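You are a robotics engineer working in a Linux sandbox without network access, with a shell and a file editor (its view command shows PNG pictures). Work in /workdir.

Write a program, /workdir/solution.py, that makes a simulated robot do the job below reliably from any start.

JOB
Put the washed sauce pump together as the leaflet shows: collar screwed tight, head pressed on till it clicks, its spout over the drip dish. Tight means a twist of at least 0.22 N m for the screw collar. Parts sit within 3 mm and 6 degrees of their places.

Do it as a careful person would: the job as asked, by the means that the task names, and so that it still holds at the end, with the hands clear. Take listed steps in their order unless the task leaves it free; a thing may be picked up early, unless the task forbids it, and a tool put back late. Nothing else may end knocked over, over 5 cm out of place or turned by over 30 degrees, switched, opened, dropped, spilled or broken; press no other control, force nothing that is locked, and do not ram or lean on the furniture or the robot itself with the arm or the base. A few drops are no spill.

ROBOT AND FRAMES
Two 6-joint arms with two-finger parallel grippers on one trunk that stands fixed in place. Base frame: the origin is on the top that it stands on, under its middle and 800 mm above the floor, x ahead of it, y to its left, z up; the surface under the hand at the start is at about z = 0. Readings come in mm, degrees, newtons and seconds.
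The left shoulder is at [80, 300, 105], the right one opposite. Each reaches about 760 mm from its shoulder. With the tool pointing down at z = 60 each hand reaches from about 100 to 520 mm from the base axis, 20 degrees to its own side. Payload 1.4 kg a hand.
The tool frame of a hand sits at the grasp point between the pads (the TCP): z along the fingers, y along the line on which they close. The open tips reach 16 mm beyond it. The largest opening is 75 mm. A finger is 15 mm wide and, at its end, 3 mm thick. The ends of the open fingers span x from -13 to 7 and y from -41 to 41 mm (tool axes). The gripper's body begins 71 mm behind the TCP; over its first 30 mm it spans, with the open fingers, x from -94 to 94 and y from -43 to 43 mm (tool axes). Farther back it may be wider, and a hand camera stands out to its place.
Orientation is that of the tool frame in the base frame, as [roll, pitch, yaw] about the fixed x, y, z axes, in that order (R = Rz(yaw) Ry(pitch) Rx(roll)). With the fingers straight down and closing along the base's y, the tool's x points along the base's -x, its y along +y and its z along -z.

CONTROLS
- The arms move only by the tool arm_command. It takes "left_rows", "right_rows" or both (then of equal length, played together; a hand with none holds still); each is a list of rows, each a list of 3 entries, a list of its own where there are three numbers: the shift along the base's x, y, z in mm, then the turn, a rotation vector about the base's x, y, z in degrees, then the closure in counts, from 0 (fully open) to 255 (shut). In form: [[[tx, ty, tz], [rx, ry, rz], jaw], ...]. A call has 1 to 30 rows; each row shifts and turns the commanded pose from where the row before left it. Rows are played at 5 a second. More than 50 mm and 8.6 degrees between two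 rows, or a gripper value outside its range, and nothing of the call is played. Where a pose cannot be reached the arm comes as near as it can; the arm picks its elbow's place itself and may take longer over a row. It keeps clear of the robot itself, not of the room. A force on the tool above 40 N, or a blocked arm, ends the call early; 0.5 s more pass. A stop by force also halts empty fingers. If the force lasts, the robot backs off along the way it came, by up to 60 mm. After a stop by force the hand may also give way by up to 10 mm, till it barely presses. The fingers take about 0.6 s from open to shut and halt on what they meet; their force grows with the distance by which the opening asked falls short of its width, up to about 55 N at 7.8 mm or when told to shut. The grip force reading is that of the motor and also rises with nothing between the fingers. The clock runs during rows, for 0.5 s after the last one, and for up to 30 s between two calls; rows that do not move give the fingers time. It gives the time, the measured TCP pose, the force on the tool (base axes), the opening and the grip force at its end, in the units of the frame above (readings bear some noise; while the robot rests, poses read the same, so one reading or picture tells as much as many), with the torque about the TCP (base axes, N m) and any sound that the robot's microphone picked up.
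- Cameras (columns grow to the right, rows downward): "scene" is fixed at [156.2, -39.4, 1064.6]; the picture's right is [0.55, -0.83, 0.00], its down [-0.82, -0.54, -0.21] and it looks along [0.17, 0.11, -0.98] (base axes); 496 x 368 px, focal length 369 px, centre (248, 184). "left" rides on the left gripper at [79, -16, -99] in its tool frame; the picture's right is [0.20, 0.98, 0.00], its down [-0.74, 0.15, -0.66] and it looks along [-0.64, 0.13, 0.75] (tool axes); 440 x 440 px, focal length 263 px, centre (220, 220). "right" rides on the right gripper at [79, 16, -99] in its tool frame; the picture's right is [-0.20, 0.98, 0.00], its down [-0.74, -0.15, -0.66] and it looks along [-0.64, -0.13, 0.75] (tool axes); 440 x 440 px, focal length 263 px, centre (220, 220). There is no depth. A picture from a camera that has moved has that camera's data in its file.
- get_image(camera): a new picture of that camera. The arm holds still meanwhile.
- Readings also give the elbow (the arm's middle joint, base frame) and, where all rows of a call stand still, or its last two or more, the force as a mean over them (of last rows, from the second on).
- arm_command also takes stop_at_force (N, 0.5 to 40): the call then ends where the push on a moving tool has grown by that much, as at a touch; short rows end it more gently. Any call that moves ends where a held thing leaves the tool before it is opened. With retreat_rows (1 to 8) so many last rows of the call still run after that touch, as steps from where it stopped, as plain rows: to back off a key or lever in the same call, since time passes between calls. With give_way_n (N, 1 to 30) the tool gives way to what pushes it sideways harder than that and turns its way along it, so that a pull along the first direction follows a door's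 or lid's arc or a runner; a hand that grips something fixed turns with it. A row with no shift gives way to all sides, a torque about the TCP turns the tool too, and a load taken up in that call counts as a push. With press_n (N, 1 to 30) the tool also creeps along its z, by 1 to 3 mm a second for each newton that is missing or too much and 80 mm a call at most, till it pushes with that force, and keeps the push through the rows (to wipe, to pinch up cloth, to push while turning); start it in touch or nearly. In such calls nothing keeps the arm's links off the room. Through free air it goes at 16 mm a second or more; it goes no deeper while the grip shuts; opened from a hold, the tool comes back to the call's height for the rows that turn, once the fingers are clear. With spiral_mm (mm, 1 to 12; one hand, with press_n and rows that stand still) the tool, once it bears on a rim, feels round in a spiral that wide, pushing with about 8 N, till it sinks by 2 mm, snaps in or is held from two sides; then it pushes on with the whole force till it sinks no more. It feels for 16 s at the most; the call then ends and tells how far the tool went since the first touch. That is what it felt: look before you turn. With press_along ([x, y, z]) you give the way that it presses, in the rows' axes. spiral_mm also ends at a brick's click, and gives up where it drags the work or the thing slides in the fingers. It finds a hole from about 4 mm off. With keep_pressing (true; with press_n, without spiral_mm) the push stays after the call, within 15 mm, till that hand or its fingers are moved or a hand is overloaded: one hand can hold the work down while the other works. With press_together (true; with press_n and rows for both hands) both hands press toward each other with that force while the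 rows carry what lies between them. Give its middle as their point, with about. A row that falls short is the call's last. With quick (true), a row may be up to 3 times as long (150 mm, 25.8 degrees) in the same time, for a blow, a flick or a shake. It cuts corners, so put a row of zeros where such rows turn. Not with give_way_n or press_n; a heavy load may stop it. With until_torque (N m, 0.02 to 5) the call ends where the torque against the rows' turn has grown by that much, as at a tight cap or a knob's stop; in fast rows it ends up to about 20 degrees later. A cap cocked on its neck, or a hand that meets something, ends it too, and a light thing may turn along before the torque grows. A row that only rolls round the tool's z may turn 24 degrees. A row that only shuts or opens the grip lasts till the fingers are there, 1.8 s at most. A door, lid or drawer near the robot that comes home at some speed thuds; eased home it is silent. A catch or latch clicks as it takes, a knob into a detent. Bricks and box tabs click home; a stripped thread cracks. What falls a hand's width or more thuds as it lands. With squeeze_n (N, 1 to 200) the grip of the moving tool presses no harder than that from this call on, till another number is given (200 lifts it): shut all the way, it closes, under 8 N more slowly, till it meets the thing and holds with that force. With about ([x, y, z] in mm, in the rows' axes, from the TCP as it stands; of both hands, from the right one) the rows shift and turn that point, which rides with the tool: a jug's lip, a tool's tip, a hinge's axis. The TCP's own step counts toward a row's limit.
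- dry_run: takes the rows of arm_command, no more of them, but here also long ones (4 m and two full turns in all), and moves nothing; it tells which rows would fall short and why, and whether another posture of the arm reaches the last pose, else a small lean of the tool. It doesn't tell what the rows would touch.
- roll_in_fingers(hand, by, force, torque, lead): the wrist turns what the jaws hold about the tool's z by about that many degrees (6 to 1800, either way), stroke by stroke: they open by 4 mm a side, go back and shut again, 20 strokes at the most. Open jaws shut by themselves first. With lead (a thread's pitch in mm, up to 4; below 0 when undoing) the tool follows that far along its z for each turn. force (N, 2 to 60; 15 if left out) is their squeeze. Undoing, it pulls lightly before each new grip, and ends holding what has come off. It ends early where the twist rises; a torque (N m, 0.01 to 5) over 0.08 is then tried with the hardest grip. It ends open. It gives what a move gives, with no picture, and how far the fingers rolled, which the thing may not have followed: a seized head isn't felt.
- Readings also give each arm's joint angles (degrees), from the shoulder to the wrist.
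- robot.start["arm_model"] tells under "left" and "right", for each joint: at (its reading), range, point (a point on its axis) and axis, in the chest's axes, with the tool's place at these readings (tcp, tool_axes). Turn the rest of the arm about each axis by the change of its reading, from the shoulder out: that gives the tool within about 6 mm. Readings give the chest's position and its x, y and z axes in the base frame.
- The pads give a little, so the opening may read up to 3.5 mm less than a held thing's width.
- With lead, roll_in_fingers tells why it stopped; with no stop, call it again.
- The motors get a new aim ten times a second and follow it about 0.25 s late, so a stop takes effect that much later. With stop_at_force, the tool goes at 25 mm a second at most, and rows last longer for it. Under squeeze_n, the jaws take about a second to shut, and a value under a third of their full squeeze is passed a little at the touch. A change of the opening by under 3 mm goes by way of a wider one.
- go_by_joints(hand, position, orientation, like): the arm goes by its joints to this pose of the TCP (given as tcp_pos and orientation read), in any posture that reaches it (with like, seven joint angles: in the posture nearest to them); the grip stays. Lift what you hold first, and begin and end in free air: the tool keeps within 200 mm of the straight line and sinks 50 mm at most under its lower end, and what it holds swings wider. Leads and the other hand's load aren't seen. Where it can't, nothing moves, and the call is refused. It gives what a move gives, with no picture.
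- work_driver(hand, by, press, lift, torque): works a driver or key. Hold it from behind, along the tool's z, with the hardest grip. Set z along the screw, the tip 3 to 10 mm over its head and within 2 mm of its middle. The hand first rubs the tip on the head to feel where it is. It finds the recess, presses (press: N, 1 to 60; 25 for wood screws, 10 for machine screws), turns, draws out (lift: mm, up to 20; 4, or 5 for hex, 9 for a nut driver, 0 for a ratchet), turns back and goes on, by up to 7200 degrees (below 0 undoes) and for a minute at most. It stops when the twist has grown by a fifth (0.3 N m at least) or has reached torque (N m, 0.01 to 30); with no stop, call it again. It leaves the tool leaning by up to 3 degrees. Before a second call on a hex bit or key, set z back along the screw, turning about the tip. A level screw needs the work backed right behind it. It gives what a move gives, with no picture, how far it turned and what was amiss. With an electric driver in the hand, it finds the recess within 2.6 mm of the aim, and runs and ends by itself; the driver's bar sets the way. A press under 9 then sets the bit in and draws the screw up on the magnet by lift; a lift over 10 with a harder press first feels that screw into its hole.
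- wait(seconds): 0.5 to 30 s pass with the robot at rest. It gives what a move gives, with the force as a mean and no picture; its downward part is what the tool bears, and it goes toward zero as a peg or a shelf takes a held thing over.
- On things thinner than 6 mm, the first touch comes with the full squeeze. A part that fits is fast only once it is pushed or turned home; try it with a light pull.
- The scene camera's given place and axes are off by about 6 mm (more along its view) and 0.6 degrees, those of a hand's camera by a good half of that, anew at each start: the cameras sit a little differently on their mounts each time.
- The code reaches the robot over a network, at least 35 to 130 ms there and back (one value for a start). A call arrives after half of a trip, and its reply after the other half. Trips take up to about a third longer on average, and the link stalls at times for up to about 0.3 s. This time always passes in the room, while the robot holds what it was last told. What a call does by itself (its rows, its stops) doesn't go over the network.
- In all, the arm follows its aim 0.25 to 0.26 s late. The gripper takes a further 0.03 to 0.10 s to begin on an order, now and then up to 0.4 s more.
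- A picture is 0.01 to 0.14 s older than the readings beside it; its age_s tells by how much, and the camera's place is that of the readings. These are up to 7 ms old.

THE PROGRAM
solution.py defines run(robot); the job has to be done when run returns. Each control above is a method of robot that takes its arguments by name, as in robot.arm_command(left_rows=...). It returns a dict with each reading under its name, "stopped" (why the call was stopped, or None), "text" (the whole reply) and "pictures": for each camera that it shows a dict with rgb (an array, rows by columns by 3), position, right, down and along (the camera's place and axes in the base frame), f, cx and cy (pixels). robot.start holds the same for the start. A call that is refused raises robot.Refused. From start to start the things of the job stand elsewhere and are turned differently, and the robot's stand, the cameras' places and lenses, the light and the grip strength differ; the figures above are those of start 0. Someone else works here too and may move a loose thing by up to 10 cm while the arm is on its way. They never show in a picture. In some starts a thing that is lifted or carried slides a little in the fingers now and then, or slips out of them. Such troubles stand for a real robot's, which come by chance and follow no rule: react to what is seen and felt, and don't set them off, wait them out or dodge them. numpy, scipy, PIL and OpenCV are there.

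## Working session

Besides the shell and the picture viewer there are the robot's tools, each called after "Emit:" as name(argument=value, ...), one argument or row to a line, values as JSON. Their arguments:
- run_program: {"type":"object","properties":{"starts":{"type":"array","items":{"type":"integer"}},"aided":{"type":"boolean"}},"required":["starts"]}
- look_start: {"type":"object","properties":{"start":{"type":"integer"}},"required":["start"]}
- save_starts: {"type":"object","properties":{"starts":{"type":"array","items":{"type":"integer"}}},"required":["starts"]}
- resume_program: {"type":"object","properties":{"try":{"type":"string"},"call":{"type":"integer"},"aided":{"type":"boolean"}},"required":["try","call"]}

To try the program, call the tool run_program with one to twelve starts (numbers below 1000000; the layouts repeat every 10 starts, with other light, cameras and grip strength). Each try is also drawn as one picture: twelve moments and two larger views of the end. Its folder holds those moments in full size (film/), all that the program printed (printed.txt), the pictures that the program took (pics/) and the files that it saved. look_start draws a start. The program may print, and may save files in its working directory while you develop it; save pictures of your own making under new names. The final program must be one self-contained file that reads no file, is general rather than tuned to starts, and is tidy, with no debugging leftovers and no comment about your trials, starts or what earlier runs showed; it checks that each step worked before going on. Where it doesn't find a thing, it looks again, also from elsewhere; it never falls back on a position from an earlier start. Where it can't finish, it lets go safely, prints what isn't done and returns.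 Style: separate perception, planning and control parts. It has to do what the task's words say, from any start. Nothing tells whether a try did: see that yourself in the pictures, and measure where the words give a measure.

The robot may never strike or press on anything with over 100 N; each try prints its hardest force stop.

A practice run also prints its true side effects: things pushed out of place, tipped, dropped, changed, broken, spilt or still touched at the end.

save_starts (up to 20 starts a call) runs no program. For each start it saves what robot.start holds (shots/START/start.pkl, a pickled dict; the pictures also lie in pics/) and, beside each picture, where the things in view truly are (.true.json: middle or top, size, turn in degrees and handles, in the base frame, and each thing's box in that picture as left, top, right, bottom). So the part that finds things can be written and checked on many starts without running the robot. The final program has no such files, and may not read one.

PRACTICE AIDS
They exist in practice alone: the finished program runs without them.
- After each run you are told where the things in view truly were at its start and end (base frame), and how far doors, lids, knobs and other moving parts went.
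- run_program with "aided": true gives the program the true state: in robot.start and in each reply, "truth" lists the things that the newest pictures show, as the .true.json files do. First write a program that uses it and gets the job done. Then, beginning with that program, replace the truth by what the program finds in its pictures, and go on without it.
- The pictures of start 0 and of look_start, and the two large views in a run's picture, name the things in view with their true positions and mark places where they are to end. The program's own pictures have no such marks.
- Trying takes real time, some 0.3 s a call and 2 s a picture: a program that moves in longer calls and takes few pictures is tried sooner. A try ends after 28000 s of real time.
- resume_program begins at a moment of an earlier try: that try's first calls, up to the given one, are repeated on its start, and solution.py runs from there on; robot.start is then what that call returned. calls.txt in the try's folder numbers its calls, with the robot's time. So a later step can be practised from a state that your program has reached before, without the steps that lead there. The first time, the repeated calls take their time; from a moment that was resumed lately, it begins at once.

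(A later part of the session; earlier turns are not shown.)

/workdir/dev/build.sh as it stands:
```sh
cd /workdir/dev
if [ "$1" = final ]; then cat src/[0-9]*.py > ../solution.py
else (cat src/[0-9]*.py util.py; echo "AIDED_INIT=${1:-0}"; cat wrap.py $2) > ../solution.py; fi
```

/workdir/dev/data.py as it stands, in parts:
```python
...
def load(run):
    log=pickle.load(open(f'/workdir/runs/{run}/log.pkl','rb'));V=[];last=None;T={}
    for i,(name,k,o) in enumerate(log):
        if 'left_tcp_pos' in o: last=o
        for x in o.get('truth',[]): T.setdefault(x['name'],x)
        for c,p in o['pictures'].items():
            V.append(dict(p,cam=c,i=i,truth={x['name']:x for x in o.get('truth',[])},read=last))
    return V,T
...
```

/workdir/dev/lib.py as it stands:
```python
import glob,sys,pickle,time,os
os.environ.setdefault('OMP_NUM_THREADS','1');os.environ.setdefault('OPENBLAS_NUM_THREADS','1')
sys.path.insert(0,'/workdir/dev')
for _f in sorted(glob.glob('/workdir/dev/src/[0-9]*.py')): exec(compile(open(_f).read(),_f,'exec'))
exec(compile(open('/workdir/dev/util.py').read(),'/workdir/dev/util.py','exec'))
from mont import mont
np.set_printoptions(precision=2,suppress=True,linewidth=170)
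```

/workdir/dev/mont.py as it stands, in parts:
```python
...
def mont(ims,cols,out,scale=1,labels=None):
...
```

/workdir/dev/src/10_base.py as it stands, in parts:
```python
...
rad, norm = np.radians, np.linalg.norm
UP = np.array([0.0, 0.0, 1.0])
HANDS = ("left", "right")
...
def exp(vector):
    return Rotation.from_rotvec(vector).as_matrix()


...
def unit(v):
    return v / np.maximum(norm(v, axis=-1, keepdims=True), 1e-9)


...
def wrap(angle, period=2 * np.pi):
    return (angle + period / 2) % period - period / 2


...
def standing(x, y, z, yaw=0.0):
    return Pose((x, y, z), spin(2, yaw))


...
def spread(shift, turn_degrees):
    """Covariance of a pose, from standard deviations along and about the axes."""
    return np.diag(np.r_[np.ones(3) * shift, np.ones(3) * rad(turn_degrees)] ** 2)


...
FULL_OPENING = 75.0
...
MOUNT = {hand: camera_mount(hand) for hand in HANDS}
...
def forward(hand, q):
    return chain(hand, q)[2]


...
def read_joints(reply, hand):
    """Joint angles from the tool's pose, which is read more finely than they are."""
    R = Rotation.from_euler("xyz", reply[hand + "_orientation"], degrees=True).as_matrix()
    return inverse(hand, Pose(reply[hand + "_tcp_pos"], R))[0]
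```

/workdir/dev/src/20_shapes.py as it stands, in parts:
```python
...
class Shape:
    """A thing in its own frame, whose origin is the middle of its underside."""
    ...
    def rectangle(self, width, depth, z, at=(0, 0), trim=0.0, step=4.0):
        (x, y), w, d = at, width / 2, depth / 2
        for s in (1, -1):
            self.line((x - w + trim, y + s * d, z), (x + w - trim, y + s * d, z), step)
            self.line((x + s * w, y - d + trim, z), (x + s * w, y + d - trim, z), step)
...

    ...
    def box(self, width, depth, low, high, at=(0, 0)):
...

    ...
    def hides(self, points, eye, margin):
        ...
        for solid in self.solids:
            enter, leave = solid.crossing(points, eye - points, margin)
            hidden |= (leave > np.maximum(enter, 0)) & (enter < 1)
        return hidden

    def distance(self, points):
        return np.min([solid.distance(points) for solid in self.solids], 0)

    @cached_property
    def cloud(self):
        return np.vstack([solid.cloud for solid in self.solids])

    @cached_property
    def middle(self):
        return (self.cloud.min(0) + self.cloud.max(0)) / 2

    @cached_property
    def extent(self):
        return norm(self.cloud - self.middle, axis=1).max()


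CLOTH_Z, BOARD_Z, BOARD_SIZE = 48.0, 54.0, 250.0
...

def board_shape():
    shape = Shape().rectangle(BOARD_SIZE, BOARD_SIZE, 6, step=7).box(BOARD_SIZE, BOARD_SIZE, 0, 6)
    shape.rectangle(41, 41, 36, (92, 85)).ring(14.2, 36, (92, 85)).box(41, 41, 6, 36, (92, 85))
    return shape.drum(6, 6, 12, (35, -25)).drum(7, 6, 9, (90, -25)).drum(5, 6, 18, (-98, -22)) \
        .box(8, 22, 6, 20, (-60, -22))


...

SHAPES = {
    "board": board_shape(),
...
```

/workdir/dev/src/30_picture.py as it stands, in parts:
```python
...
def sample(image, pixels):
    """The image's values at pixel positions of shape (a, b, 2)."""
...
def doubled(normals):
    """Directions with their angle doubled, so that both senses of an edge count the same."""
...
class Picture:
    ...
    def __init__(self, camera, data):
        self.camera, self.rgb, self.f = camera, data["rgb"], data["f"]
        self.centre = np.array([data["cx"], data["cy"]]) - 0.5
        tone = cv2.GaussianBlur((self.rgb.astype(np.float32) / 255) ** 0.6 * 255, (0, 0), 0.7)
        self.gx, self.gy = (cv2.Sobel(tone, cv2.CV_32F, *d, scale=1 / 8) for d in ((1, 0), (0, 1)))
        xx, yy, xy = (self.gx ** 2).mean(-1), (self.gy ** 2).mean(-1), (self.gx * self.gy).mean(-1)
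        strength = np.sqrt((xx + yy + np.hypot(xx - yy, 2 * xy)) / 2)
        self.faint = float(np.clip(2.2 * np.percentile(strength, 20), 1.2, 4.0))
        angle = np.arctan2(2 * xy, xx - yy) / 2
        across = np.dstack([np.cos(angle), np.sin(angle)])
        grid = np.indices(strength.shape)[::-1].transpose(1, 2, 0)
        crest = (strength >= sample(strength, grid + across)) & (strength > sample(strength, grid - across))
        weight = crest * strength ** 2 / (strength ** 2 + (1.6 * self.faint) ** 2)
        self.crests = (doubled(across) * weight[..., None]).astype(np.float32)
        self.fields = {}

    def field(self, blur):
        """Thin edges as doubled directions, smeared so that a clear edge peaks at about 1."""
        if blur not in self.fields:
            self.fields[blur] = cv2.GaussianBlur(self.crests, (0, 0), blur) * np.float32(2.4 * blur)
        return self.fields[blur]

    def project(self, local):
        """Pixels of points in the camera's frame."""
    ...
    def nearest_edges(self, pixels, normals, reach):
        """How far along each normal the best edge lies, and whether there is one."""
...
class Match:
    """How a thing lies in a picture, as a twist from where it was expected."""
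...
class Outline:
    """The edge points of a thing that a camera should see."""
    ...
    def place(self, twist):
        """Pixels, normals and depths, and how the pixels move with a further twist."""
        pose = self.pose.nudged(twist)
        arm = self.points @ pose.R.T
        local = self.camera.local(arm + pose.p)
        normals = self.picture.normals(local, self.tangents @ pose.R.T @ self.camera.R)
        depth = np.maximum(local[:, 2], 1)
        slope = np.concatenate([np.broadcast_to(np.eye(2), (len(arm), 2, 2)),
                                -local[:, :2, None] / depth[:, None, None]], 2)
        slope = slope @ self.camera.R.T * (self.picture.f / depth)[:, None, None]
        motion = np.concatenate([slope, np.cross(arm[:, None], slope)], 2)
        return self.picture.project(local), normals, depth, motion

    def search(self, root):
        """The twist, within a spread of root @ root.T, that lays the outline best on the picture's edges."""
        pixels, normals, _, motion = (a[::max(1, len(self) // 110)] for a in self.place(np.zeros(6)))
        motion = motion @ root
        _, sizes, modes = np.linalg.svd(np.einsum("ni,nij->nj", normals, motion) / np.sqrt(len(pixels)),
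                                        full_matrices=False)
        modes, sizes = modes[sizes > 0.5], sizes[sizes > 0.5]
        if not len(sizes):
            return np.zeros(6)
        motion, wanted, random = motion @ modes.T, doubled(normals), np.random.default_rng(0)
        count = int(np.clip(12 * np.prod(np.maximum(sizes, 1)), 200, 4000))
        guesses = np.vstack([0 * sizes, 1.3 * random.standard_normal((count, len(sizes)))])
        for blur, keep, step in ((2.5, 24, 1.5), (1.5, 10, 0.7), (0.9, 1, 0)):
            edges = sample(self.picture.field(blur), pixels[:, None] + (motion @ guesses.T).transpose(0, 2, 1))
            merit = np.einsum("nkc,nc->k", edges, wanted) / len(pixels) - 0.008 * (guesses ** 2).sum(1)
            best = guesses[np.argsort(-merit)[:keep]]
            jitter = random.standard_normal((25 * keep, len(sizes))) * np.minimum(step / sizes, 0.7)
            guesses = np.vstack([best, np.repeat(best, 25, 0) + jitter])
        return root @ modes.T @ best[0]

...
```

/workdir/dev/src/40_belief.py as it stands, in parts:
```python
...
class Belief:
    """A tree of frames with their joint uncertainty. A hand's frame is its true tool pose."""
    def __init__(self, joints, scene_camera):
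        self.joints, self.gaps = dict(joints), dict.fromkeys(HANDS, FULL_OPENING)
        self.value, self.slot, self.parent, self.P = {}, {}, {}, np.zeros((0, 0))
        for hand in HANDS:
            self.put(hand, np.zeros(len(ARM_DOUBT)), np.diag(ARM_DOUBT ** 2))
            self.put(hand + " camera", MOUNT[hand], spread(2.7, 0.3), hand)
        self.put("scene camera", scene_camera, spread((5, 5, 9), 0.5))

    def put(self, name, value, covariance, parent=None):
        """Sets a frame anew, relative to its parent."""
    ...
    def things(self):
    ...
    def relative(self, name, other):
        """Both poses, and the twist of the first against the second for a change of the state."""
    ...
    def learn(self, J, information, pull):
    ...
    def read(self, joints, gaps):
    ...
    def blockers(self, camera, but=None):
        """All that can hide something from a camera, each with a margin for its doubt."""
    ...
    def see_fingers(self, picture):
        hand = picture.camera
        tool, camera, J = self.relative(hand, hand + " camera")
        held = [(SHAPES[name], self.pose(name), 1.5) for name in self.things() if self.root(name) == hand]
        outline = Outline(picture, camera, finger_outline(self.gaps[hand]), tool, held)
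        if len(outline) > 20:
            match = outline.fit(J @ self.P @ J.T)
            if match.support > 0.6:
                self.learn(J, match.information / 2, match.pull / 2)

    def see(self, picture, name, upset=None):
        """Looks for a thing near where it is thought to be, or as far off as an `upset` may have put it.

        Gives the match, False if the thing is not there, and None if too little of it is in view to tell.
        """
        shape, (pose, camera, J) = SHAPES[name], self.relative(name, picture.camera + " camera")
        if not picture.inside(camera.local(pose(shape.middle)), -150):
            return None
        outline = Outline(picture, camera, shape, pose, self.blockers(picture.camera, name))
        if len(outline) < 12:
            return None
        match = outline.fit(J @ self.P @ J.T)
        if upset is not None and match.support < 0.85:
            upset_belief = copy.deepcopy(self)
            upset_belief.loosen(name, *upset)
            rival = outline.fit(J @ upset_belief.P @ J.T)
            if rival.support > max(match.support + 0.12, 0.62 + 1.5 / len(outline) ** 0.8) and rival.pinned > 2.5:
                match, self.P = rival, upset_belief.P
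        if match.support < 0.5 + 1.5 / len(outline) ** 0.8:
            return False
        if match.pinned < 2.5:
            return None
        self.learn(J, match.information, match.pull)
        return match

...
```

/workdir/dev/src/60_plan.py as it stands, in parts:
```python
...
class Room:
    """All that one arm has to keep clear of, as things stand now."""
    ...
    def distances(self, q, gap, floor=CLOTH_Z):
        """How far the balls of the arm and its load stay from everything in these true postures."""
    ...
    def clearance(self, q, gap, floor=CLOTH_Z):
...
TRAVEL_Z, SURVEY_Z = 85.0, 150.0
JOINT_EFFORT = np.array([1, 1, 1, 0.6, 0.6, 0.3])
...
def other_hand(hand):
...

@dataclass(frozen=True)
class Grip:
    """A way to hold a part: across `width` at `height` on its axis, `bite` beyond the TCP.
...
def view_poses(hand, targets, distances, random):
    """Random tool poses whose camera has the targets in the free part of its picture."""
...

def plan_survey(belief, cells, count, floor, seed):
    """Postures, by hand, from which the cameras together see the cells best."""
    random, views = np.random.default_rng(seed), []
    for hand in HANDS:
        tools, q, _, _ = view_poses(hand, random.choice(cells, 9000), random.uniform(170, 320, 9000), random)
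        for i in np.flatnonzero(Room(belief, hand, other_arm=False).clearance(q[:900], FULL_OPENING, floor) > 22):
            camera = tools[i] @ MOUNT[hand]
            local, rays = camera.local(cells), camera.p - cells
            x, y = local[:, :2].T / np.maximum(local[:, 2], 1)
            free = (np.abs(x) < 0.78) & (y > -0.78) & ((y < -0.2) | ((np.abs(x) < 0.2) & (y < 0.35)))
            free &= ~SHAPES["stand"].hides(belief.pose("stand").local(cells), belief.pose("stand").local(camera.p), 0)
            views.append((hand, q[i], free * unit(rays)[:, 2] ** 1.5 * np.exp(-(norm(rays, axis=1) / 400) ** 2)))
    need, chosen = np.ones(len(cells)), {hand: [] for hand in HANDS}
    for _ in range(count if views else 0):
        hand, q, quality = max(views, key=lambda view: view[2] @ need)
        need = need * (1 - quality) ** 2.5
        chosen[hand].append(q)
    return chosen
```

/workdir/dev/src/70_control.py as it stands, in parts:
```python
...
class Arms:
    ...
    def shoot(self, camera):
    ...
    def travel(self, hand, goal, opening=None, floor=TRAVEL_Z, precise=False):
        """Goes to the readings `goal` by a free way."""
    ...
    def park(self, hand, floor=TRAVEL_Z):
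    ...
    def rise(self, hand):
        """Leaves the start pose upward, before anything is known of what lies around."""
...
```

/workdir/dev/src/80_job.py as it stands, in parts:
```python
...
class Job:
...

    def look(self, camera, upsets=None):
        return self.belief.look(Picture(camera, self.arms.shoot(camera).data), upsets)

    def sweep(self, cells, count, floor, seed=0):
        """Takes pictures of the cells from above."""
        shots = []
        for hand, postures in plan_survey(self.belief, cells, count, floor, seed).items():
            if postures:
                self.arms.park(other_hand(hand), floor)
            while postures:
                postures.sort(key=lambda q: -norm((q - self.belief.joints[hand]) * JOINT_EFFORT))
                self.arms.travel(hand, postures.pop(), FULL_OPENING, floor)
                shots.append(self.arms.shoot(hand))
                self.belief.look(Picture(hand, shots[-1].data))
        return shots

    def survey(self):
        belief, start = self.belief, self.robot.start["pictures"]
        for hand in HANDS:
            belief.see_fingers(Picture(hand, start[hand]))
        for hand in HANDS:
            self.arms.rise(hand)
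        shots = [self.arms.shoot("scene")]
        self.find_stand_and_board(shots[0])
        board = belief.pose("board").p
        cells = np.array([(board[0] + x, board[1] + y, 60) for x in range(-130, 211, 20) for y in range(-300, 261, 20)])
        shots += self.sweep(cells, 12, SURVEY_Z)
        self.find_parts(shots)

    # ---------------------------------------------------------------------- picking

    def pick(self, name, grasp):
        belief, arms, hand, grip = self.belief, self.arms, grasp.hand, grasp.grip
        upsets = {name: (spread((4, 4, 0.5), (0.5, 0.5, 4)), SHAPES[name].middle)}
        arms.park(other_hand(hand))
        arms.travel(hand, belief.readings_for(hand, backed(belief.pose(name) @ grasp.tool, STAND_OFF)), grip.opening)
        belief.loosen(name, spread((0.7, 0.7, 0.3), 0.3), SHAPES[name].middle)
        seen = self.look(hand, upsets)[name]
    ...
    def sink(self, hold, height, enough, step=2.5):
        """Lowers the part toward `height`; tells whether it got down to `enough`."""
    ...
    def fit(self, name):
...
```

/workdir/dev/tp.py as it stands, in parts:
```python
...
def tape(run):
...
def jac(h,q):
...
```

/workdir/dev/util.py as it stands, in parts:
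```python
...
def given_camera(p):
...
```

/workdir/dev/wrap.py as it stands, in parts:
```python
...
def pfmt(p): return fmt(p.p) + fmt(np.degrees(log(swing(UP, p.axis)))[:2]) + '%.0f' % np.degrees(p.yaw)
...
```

```bash
cd /workdir/dev; python3 - <<'E'
from tp import *
out=pickle.load(open('/workdir/runs/008_start8/out.pkl','rb'))
for h,F,qc,q,f,t in out:
    print(h[0],F,'q',np.degrees(q).round(1),'dq',np.degrees(q-qc).round(1),'lag',(forward(h,q).p-forward(h,qc).p).round(),'F',f,t,'tau',(jac(h,q).T@np.r_[f,t]).round(1))
T=tape('008_start8');print([ (i,r['text'].split('\n')[-3:]) for i,(n,k,r) in enumerate(T) if 'leant' in r['text'] or r.get('stopped')][:5])
E
```

```text
l 0 q [-42.7   1.7  28.1  28.7   1.3  -2.8] dq [-0.2 -0.2  0.  -0.   0.1 -0.2] lag [-1. -1.  1.] F [0.89, -0.3, 0.09] [0.0, 0.04, -0.02] tau [ 0.1 -0.  -0.3 -0.2  0.   0. ]
l 4 q [-42.7   1.8  28.1  28.9   1.4  -2.8] dq [-0.2 -1.1 -1.  -1.   0.2 -0.2] lag [ 7. -8. 13.] F [-1.18, 1.56, 3.73] [0.0, 0.01, 0.05] tau [ 0.2 -1.2 -0.6  0.1  0.1 -0. ]
l 8 q [-42.5   1.6  28.4  28.6   1.2  -2.7] dq [-0.  -2.2 -1.7 -2.3  0.  -0.1] lag [ 15. -14.  25.] F [-0.96, 0.34, 7.79] [0.03, 0.01, -0.02] tau [-0.2 -2.6 -2.3 -0.4 -0.1  0. ]
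l 12 q [-42.7   1.8  28.2  28.9   1.4  -2.7] dq [-0.2 -3.  -2.8 -3.1  0.2 -0.2] lag [ 22. -21.  35.] F [-2.45, 2.08, 11.93] [0.0, -0.01, -0.01] tau [-0.1 -3.9 -3.  -0.3  0.   0. ]
l 16 q [-42.6   1.8  28.4  28.7   1.4  -2.7] dq [-0.1 -4.  -3.6 -4.4  0.2 -0.2] lag [ 31. -29.  45.] F [-2.81, 2.21, 16.66] [0.03, -0.05, -0.03] tau [-0.1 -5.5 -4.4 -0.6  0.   0. ]
l 20 q [-42.6   1.9  28.8  28.4   1.3  -2.7] dq [-0.1 -4.9 -4.2 -5.8  0.2 -0.1] lag [ 39. -36.  53.] F [-2.4, 2.24, 19.31] [0.01, -0.03, -0.02] tau [-0.  -6.4 -5.3 -0.9  0.   0. ]
l 24 q [-42.6   2.2  29.1  28.5   1.3  -2.7] dq [-0.1 -5.6 -4.8 -6.8  0.2 -0.1] lag [ 47. -43.  59.] F [-3.12, 2.47, 23.14] [0.0, -0.06, 0.05] tau [-0.  -7.6 -6.3 -1.1  0.  -0. ]
l 28 q [-42.6   2.2  29.3  28.6   1.3  -2.7] dq [-0.1 -6.6 -5.6 -7.8  0.3 -0.1] lag [ 55. -50.  66.] F [-3.24, 2.79, 27.66] [-0.05, -0.07, 0.0] tau [-0.  -9.1 -7.7 -1.4  0.   0. ]
l 32 q [-42.5   2.2  29.4  28.6   1.1  -2.6] dq [ 0.  -7.5 -6.5 -8.9  0.1 -0.1] lag [ 65. -59.  73.] F [-2.83, 2.21, 30.82] [-0.03, -0.1, -0.03] tau [ -0.1 -10.2  -8.9  -1.8   0.    0. ]
l 16 q [-42.5   1.4  28.9  28.    1.2  -2.7] dq [ 0.  -4.4 -3.  -5.1  0.1 -0.2] lag [ 31. -29.  45.] F [-2.01, 1.17, 16.4] [0.01, 0.0, 0.01] tau [-0.2 -5.4 -4.7 -0.9 -0.1 -0. ]
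l 0 q [-42.5   1.6  28.2  28.8   1.3  -2.8] dq [-0.  -0.2  0.1  0.   0.  -0.2] lag [-0.  0.  1.] F [-1.36, 1.5, -1.26] [-0.06, -0.05, 0.01] tau [ 0.1  0.4  0.9  0.5  0.  -0. ]
r 0 q [54.5 13.2 25.6  5.7 -3.   3.3] dq [-0.1  0.   0.1 -0.3  0.1 -0.1] lag [1. 0. 0.] F [-1.12, -1.07, -1.12] [0.04, -0.07, -0.02] tau [0.1 0.5 0.8 0.4 0.  0. ]
r 4 q [54.6 13.4 25.5  5.6 -3.3  3.2] dq [ 0.  -1.  -1.1 -2.1 -0.2 -0.1] lag [ 9. 12. 19.] F [0.34, 0.18, 3.5] [-0.03, -0.01, -0.04] tau [-0.1 -1.5 -1.4 -0.5 -0.1  0. ]
r 8 q [54.4 13.6 25.8  4.6 -3.   3.1] dq [-0.1 -2.1 -1.9 -4.8 -0.1 -0.3] lag [19. 25. 38.] F [-0.29, -0.71, 6.09] [0.02, -0.03, -0.03] tau [-0.1 -2.6 -2.1 -0.8 -0.1  0. ]
r 12 q [54.4 13.7 26.3  3.4 -3.1  3. ] dq [-0.1 -3.3 -2.5 -7.7 -0.3 -0.3] lag [29. 38. 54.] F [-1.01, -1.66, 9.04] [0.11, -0.06, 0.0] tau [-0.1 -3.9 -2.9 -1.  -0.1  0. ]
r 16 q [54.5 13.7 26.5  3.3 -3.2  2.9] dq [-0.  -4.5 -3.4 -9.6 -0.5 -0.4] lag [38. 51. 70.] F [-0.31, -1.18, 14.23] [-0.3, 0.24, 0.13] tau [-0.1 -5.7 -4.5 -1.4 -0.  -0.1]
r 20 q [54.5 13.8 26.5  3.4 -3.1  2.8] dq [ -0.1  -5.7  -4.4 -11.2  -0.5  -0.6] lag [48. 64. 84.] F [0.14, -1.05, 19.82] [-0.74, 0.66, 0.14] tau [-0.2 -7.5 -6.1 -1.7 -0.  -0.1]
[(28, ['chest axes: [[1.0, 0.0, 0.0], [0.0, 1.0, 0.0], [0.0, 0.0, 1.0]]', 'stops so far: 1', 'stopped in row 7 (right hand): the arm was blocked (hand on something outside); the commanded pose is now the measured one'])]
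```

```bash
cd /workdir
cd dev; cat > t.py <<'E'
from tp import *
ims=[]
for s in range(20):
    d=pickle.load(open(f'/workdir/shots/{s}/start.pkl','rb'))
    for c in ('scene','left'):
        rgb=cv2.GaussianBlur(d['pictures'][c]['rgb'].astype(np.float32),(0,0),.8);r,g,b=rgb.transpose(2,0,1)
        f=(g+b-2*r)/(g+b+30)
        if c=='scene':print(s,np.percentile(f,[5,50,90,95,97,98,99,99.7]),end=' ')
        else:print(np.percentile(f,[5,50,99]))
        if s%2==0:ims.append(cv2.resize(cv2.applyColorMap(np.clip(f*400+60,0,255).astype(np.uint8),cv2.COLORMAP_JET),(300,240)))
mont(ims,5,'v/a.png')
E
python3 t.py
```

```text
0 [-0.4  -0.07  0.    0.03  0.33  0.37  0.38  0.39] [-0.12 -0.01  0.38]
1 [-0.16 -0.03  0.05  0.17  0.39  0.4   0.4   0.41] [-0.1  -0.02  0.37]
2 [-0.32 -0.13 -0.06  0.16  0.32  0.33  0.33  0.34] [-0.18 -0.06  0.36]
3 [-0.13 -0.05  0.02  0.26  0.37  0.37  0.38  0.39] [-0.97 -0.01  0.4 ]
4 [-0.18 -0.04  0.03  0.06  0.19  0.39  0.4   0.41] [-0.31 -0.02  0.41]
5 [-0.24 -0.06  0.01  0.05  0.33  0.37  0.37  0.38] [-0.09 -0.    0.36]
6 [-0.12 -0.07  0.    0.26  0.36  0.37  0.37  0.38] [-0.37 -0.01  0.31]
7 [-0.27 -0.    0.06  0.09  0.33  0.4   0.41  0.41] [-0.01  0.06  0.39]
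8 [-0.24 -0.05  0.01  0.06  0.36  0.37  0.38  0.38] [-0.22 -0.01  0.17]
9 [-0.3  -0.07 -0.    0.04  0.31  0.36  0.37  0.37] [-0.25 -0.04  0.28]
10 [-0.18 -0.08 -0.01  0.06  0.35  0.36  0.37  0.38] [-0.42 -0.07  0.35]
11 [-0.16 -0.06  0.02  0.08  0.37  0.38  0.39  0.4 ] [-0.13 -0.03  0.36]
12 [-0.07 -0.02  0.05  0.29  0.39  0.4   0.4   0.41] [-0.11 -0.03  0.37]
13 [-0.08  0.07  0.13  0.21  0.44  0.45  0.46  0.46] [-0.74 -0.    0.4 ]
14 [-0.14 -0.04  0.03  0.09  0.37  0.38  0.39  0.4 ] [-0.24 -0.05  0.39]
15 [-0.15 -0.01  0.05  0.29  0.39  0.4   0.4   0.41] [-0.09  0.    0.38]
16 [-0.02  0.02  0.09  0.34  0.41  0.42  0.42  0.43] [-0.41 -0.03  0.29]
17 [-0.12 -0.06  0.01  0.17  0.37  0.37  0.38  0.38] [-0.12 -0.04  0.32]
18 [-0.09 -0.03  0.04  0.14  0.38  0.39  0.4   0.4 ] [-0.21 -0.03  0.22]
19 [-0.19 -0.03  0.04  0.09  0.35  0.37  0.38  0.38] [-0.32  0.01  0.32]
```

View /workdir/dev/v/a.png

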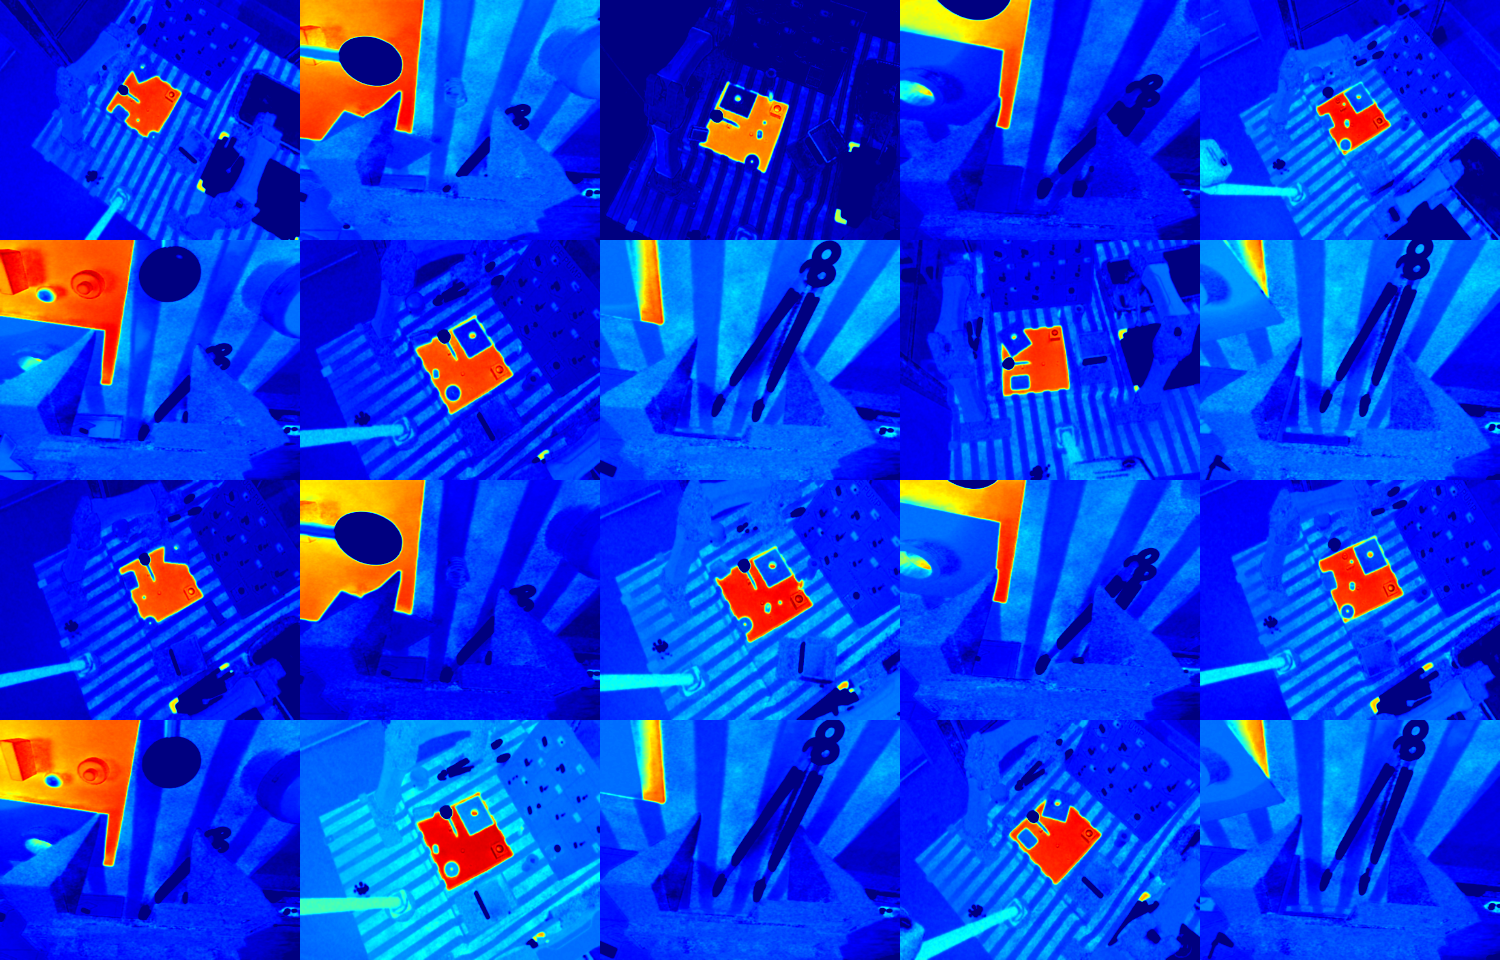

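```bash
cd /workdir/dev; python3 - <<'E'
s=open('src/30_picture.py').read()
a=s.index('@dataclass\nclass Shot');b=s.index('        tone = cv2.GaussianBlur')
s=s[:a]+'''def blueness(rgb):
    """About 0.4 on the board, 0 on anything grey and below -0.4 on red, whatever the colour cast."""
    red, green, blue = cv2.GaussianBlur(rgb.astype(np.float32), (0, 0), 0.7).transpose(2, 0, 1)
    tint = (green + blue - 2 * red) / (green + blue + 30)
    return tint - np.median(tint[np.abs(tint) < 0.18])


@dataclass
class Shot:
    """A picture as it came, with the arms' readings at the time."""
    camera: str
    data: dict
    joints: dict
    gaps: dict

    def picture(self):
        return Picture(self.camera, self.data, self.data["rgb"])

    def board_picture(self):
        """A picture in which nothing shows but the board's blue."""
        blue = np.clip(blueness(self.data["rgb"]) / 0.14 - 1, 0, 1)
        return Picture(self.camera, self.data, np.dstack([60 + 120 * blue] * 3))


class Picture:
    """A camera's picture, with what is needed to find edges in it."""

    def __init__(self, camera, data, rgb):
        self.camera, self.rgb, self.f = camera, rgb, data["f"]
        self.centre = np.array([data["cx"], data["cy"]]) - 0.5
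'''+s[b:]
s=s.replace('''    def field(self, blur):''','''    @cached_property
    def blue(self):
        return blueness(self.rgb)

    def field(self, blur):''')
a=s.index('    def search(self, root)')
s=s[:a].rstrip()+'''


def search_twist(outlines, root):
    """The twist, within a spread of root @ root.T, that lays the outlines best on their pictures' edges."""
    stride = max(1, sum(map(len, outlines)) // (70 + 40 * len(outlines)))
    placed = [[values[::stride] for values in outline.place(np.zeros(6))] for outline in outlines]
    across = np.vstack([np.einsum("ni,nij->nj", normals, motion) for _, normals, _, motion in placed]) @ root
    _, sizes, modes = np.linalg.svd(across / np.sqrt(len(across)), full_matrices=False)
    modes, sizes = root @ modes[sizes > 0.5].T, sizes[sizes > 0.5]
    if not len(sizes):
        return np.zeros(6)
    random, count = np.random.default_rng(0), int(np.clip(12 * np.prod(np.maximum(sizes, 1)), 200, 4000))
    guesses = np.vstack([0 * sizes, 1.3 * random.standard_normal((count, len(sizes)))])
    for blur, keep, step in ((2.5, 24, 1.5), (1.5, 10, 0.7), (0.9, 1, 0)):
        merit = -0.008 * (guesses ** 2).sum(1)
        for outline, (pixels, normals, _, motion) in zip(outlines, placed):
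            moved = pixels[:, None] + (motion @ modes @ guesses.T).transpose(0, 2, 1)
            merit += np.einsum("nkc,nc->k", sample(outline.picture.field(blur), moved), doubled(normals)) / len(across)
        best = guesses[np.argsort(-merit)[:keep]]
        jitter = random.standard_normal((25 * keep, len(sizes))) * np.minimum(step / sizes, 0.7)
        guesses = np.vstack([best, np.repeat(best, 25, 0) + jitter])
    return modes @ best[0]


def fit_outlines(outlines, covariance, tolerance=0.9):
    """Lays one thing's outlines on their pictures' edges, given the spread of where the thing may be."""
    values, vectors = np.linalg.eigh(covariance)
    root = vectors * np.sqrt(np.maximum(values, 1e-12))
    twist = search_twist(outlines, root)
    for reach in (3.0, 2.0, 1.5 * tolerance / 0.9):
        normals, J, offset, trust = map(np.concatenate, zip(*(outline.edges(twist, reach) for outline in outlines)))
        wanted = offset + J @ twist
        for _ in range(3):
            weight = trust / (1 + ((wanted - J @ twist) / (0.35 * reach)) ** 2)
            information, pull = J.T @ (J * weight[:, None]), J.T @ (weight * wanted)
            twist = root @ np.linalg.solve(np.eye(6) + root.T @ information @ root, root.T @ pull)
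    good = (trust > 0) & (np.abs(wanted - J @ twist) < tolerance)
    return Match(twist, information, pull, good.mean(), np.linalg.eigvalsh(normals[good].T @ normals[good])[0], len(good))
'''
s=s.replace('''        return self.picture.project(local), normals, depth, motion
''','''        return self.picture.project(local), normals, depth, motion

    def edges(self, twist, reach):
        """For each point: its normal, how it moves along it, how far off the picture's edge is, and its weight."""
        pixels, normals, depth, motion = self.place(twist)
        offset, found = self.picture.nearest_edges(pixels, normals, reach)
        sharing = np.minimum(np.bincount(self.edge)[self.edge], 14)
        trust = found / (0.5 ** 2 + sharing * (0.2 ** 2 + (0.15 * self.picture.f / depth) ** 2))
        return normals, np.einsum("ni,nij->nj", normals, motion), offset, trust
''')
open('src/30_picture.py','w').write(s)

s=open('src/40_belief.py').read()
s=s.replace('outline.fit(J @ self.P @ J.T)','fit_outlines([outline], J @ self.P @ J.T)').replace('outline.fit(J @ upset_belief.P @ J.T)','fit_outlines([outline], J @ upset_belief.P @ J.T)')
s=s.replace('''    def see(self, picture, name, upset=None):''','''    def see_board_roughly(self, picture):
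        """Updates loosely from a picture of the board's blue alone. Gives the number of edge points that fit."""
        pose, camera, J = self.relative("board", picture.camera + " camera")
        outline = Outline(picture, camera, BOARD_PLATE, pose, self.blockers(picture.camera, "board"))
        if len(outline) < 40:
            return 0
        match = fit_outlines([outline], J @ self.P @ J.T, 1.5)
        if match.support < 0.3 or match.pinned < 6:
            return 0
        self.learn(J, match.information / 20, match.pull / 20)
        return match.support * match.count

    def see(self, picture, name, upset=None):''')
open('src/40_belief.py','w').write(s)

s=open('src/20_shapes.py').read()
s=s.replace('''def board_shape():
    shape = Shape().rectangle(BOARD_SIZE, BOARD_SIZE, 6, step=7).box(BOARD_SIZE, BOARD_SIZE, 0, 6)
    shape.rectangle(41''','''def plate_shape():
    shape = Shape().box(BOARD_SIZE, BOARD_SIZE, 0, 6)
    return shape.rectangle(BOARD_SIZE, BOARD_SIZE, 6, step=7).rectangle(BOARD_SIZE, BOARD_SIZE, 0, step=9)


def board_shape():
    shape = plate_shape()
    shape.rectangle(41''')
s=s.replace('''SHAPES = {''','''BOARD_PLATE = plate_shape()
SHAPES = {''')
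open('src/20_shapes.py','w').write(s)
E
cat > src/50_find.py <<'E'


# =====================================================================================
# Perception: finding things whose place is not known
# =====================================================================================

def find_board(belief, shot):
    """Puts the board, the largest blue thing in the scene camera's picture, into the belief."""
    picture, camera = shot.board_picture(), belief.pose("scene camera")
    count, labels, stats, _ = cv2.connectedComponentsWithStats((picture.rgb[..., 0] > 120).astype(np.uint8))
    if count < 2 or stats[1:, cv2.CC_STAT_AREA].max() < 1000:
        return False
    pixels = np.argwhere(labels == 1 + stats[1:, cv2.CC_STAT_AREA].argmax())[:, ::-1]
    rays = np.c_[(pixels - picture.centre) / picture.f, np.ones(len(pixels))] @ camera.R.T
    points = camera.p + rays * (BOARD_Z - camera.p[2]) / rays[:, 2:]
    (x, y), _, turn = cv2.minAreaRect(points[:, :2].astype(np.float32))
    belief.put("board", standing(x, y, CLOTH_Z, wrap(rad(turn), np.pi / 2) - np.pi / 2),
               spread((12, 12, 0.3), (0.05, 0.05, 5)))
    return belief.see_board_roughly(picture) > 0
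E
python3 - <<'E'
s=open('/workdir/dev/src/60_plan.py').read()
a=s.index('def plan_survey')
s=s[:a]+'''def plan_survey(belief, hands, cells, count, floor, distances, seed):
    """Postures, as (hand, readings), from which the cameras together see the cells best."""
    random, views = np.random.default_rng(seed), []
    screens = [(SHAPES[name], belief.pose(name)) for name in belief.things() if name == "stand"]
    for hand in hands:
        tools, q, _, _ = view_poses(hand, random.choice(cells, 9000), random.uniform(*distances, 9000), random)
        for i in np.flatnonzero(Room(belief, hand, other_arm=False).clearance(q[:900], FULL_OPENING, floor) > 25):
            camera = tools[i] @ MOUNT[hand]
            local, rays = camera.local(cells), camera.p - cells
            x, y = local[:, :2].T / np.maximum(local[:, 2], 1)
            free = (np.abs(x) < 0.78) & (y > -0.78) & ((y < -0.2) | ((np.abs(x) < 0.2) & (y < 0.35)))
            for shape, pose in screens:
                free &= ~shape.hides(pose.local(cells), pose.local(camera.p), 0)
            nearness = np.exp(-(norm(rays, axis=1) / (1.25 * distances[1])) ** 2)
            views.append((hand, q[i], free * np.maximum(unit(rays)[:, 2], 0) ** 1.5 * nearness))
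    need, chosen = np.ones(len(cells)), []
    for _ in range(count if views else 0):
        hand, q, quality = max(views, key=lambda view: view[2] @ need)
        need = need * (1 - quality) ** 2.5
        chosen.append((hand, q))
        views = [view for view in views if view[0] != hand or np.abs(view[1] - q).max() > rad(25)] or views
    return chosen
'''
open('/workdir/dev/src/60_plan.py','w').write(s)
s=open('/workdir/dev/src/80_job.py').read()
a=s.index('    def look(self, camera');b=s.index('    # ---------------------------------------------------------------------- picking')
s=s[:a]+'''    def look(self, camera, upsets=None):
        return self.belief.look(self.arms.shoot(camera).picture(), upsets)

    def tour(self, views, floor):
        """Takes a picture from each (hand, readings), one arm after the other."""
        shots = []
        for hand in HANDS:
            postures = [q for viewer, q in views if viewer == hand]
            if postures:
                self.arms.park(other_hand(hand), floor)
            while postures:
                postures.sort(key=lambda q: -norm((q - self.belief.joints[hand]) * JOINT_EFFORT))
                self.arms.travel(hand, postures.pop(), FULL_OPENING, floor)
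                shots.append(self.arms.shoot(hand))
        return shots

    def survey(self):
        belief, start = self.belief, self.robot.start["pictures"]
        for hand in HANDS:
            belief.see_fingers(Picture(hand, start[hand], start[hand]["rgb"]))
        for hand in HANDS:
            self.arms.rise(hand)
        shots = [self.arms.shoot("scene")]
        find_board(belief, shots[0])
        board = belief.pose("board")
        rim = board(BOARD_PLATE.outline(UP)[0][::3])
        cells = np.array([board.p + (x, y, 12) for x in range(-130, 211, 20) for y in range(-340, 241, 20)])
        views = [view for hand in HANDS for view in plan_survey(belief, [hand], rim, 2, SURVEY_Z, (260, 420), 0)]
        shots += self.tour(views + plan_survey(belief, HANDS, cells, 12, SURVEY_Z, (170, 320), 0), SURVEY_Z)
        self.find_parts(shots)

'''+s[b:]
open('/workdir/dev/src/80_job.py','w').write(s)
E
cat > exp6.py <<'E'
def real_run(robot):
    job=Job(robot);Job.find_parts=lambda j,s:None;job.survey();print(pfmt(job.belief.pose('board')))
E
sed -i 's/^Outline.fit=.*/fit_outlines=lambda o,C,t=0:Match(np.zeros(6),np.eye(6)*1e-3,np.zeros(6),.9,10,sum(map(len,o)))/' fake.py
sh build.sh 0 exp6.py; cat > t.py <<'E'
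from tp import *
import json
for s in range(20):
    d=pickle.load(open(f'/workdir/shots/{s}/start.pkl','rb'));p=d['pictures']['scene'];J={h:read_joints(d,h) for h in HANDS}
    B=Belief(J,given_camera(p));r=find_board(B,Shot('scene',p,J,B.gaps))
    x=[x for f in glob.glob(f'/workdir/shots/{s}/pics/*scene.true.json') for x in json.load(open(f))['things'] if 'drying' in x['name']][0]
    print(s,r,(B.pose('board').p-x['centre'])[:2],round(np.degrees(B.pose('board').yaw)-x['yaw'],1),end=' | ')
E
python3 t.py; python3 fake.py 8; python3 fake.py 0; cut -c1-100 /tmp/fake0/trace.txt | head -30
```

```text
0 True [-5.33  1.39] 0.8 | 1 True [ 2.81 -5.52] -0.9 | 2 True [  3.57 -26.32] -0.5 | 3 True [ 1.58 -2.87] -0.2 | 4 True [-20.53 -18.99] 1.0 | 5 True [-0.7  -8.67] -0.1 | 6 True [-10.87 -28.06] 0.1 | 7 True [-6.38 -6.54] 0.8 | 8 True [-3.07  6.86] 0.4 | 9 True [ 2.08 -1.83] -0.4 | 10 True [ -2.68 -17.51] 0.2 | 11 True [ -4.85 -10.02] -0.4 | 12 True [6.77 3.35] 0.5 | 13 True [-6.26 -3.14] -0.3 | 14 True [ 9.44 -0.39] 0.5 | 15 True [8.41 3.68] 0.2 | 16 True [ -3.57 -21.07] 0.3 | 17 True [-2.47  4.02] 0.3 | 18 True [ -4.46 -12.33] 0.5 | 19 True [-6.18 20.02] 0.5 | (293.0 97.1 48.0)(0.0 0.0)-90
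8 t 61 pics 17 calls 37 cpu 1
(389.9 145.0 48.0)(0.0 0.0)-90
0 t 67 pics 17 calls 37 cpu 1
  0    0 survey
  1    4  . l 16 at (250.0 305.0 260.0) lag (0.0 0.0 0.0) (-0.0 0.0 0.0) F (-0.2 -0.2 -0.5) T (0.01 
  2    8  . r 16 at (250.0 -400.0 260.0) lag (-0.0 0.0 0.0) (0.0 0.0 0.0) F (-0.4 -0.3 0.0) T (-0.01
  3    8  tour . 150.00
  4    9   . l 6 at (290.9 271.2 249.2) lag (0.0 0.0 -0.0) (0.0 0.0 0.0) F (-0.2 -0.2 -0.5) T (0.01 
  6   12   . l 11 at (282.4 281.4 195.9) lag (-0.0 0.0 0.0) (-0.0 0.0 -0.0) F (-0.2 -0.2 -0.5) T (0.
  8   17   . l 21 at (274.8 163.7 261.5) lag (0.0 0.0 0.0) (0.0 -0.0 -0.0) F (-0.2 -0.2 -0.5) T (0.0
 10   20   . l 13 at (430.3 280.4 208.0) lag (-0.0 -0.0 0.0) (-0.0 -0.0 0.0) F (-0.2 -0.2 -0.5) T (0
 12   23   . l 11 at (444.6 322.7 201.4) lag (0.0 0.0 -0.0) (-0.0 -0.0 -0.0) F (-0.2 -0.2 -0.5) T (0
 14   26   . l 13 at (473.0 27.5 216.8) lag (0.0 0.0 0.0) (-0.0 0.0 -0.0) F (-0.2 -0.2 -0.5) T (0.01
 16   30   . l 16 at (408.4 174.0 227.8) lag (0.0 0.0 0.0) (-0.0 -0.0 0.0) F (-0.2 -0.2 -0.5) T (0.0
 18   33   . l 11 at (344.0 137.9 214.3) lag (0.0 -0.0 0.0) (-0.0 0.0 -0.0) F (-0.2 -0.2 -0.5) T (0.
 20   35   . l 8 at (329.5 -30.1 206.0) lag (0.0 0.0 -0.0) (-0.0 -0.0 0.0) F (-0.2 -0.2 -0.5) T (0.0
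 22   40   . l 22 at (250.0 305.0 260.0) lag (0.0 0.0 0.0) (-0.0 0.0 0.0) F (-0.2 -0.2 -0.5) T (0.01
 23   44   . r 18 at (300.8 -188.3 197.9) lag (0.0 0.0 -0.0) (0.0 -0.0 0.0) F (-0.4 -0.3 0.0) T (-0.
 25   46   . r 6 at (394.3 -181.2 197.1) lag (-0.0 0.0 -0.0) (-0.0 0.0 0.0) F (-0.4 -0.3 0.0) T (-0.
 27   49   . r 10 at (312.9 34.7 213.2) lag (0.0 -0.0 0.0) (0.0 0.0 -0.0) F (-0.4 -0.3 0.0) T (-0.01
 29   51   . r 9 at (380.8 -77.1 209.5) lag (-0.0 0.0 -0.0) (0.0 0.0 0.0) F (-0.4 -0.3 0.0) T (-0.01
 31   54   . r 13 at (507.2 -167.1 196.5) lag (-0.0 -0.0 0.0) (0.0 0.0 0.0) F (-0.4 -0.3 0.0) T (-0.
 33   59   . r 22 at (439.3 46.2 223.0) lag (-0.0 -0.0 0.0) (0.0 -0.0 -0.0) F (-0.4 -0.3 0.0) T (-0.
 36   67   . r 35 at (390.4 -2.8 212.0) lag (0.0 -0.0 -0.0) (0.0 -0.0 -0.0) F (-0.4 -0.3 0.0) T (-0.
 37   67   truth stand [314.0, -145.0, 97.0] -97.0 2
 37   67   truth lid [509.0, 227.0, 68.0] 60.0 5
 37   67   truth barrel [524.0, -59.0, 63.0] -173.0 87
 37   67   truth spring [398.0, 302.0, 68.0] -128.0 0
 37   67   truth piston [470.0, -85.0, 86.0] -155.0 0
 37   67   truth dish [284.0, 197.0, 64.0] 83.0 0
 37   67   truth collar [283.0, 19.0, 63.0] 178.0 12
 37   67   truth head [370.0, 205.0, 80.0] 0.0 1
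 37   67   truth board [392.0, 140.0, 66.0] -90.0 0 belief off (-2.1 5.0 0.0) rel (389.9 145.0 48.0)
```

```bash
cd /workdir/dev; python3 - <<'E'
s=open('/workdir/dev/src/80_job.py').read()
a=s.index('        board = belief.pose("board")\n        rim');b=s.index('        self.find_parts(shots)')
s=s[:a]+'''        rim = belief.pose("board")(BOARD_PLATE.outline(UP)[0][::3])
        overviews = {hand: plan_survey(belief, [hand], rim, 3, SURVEY_Z, (260, 420), 0) for hand in HANDS}
        for view in overviews["left"]:
            shots += self.tour([view], SURVEY_Z)
            belief.see_board_roughly(shots[-1].board_picture())
        board = belief.pose("board").p
        cells = np.array([board + (x, y, 12) for x in range(-130, 211, 20) for y in range(-340, 241, 20)])
        shots += self.tour(overviews["right"] + plan_survey(belief, HANDS, cells, 12, SURVEY_Z, (170, 320), 0), SURVEY_Z)
'''+s[b:]
open('/workdir/dev/src/80_job.py','w').write(s)
s=open('/workdir/dev/src/40_belief.py').read()
s=s.replace('spread((5, 5, 9), 0.5)','spread((6, 6, 10), 0.65)')
open('/workdir/dev/src/40_belief.py','w').write(s)
E
sh build.sh 0 exp6.py; python3 fake.py 1
```

```text
(300.3 196.4 48.0)(0.0 0.0)-90
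1 t 74 pics 19 calls 40 cpu 1
```

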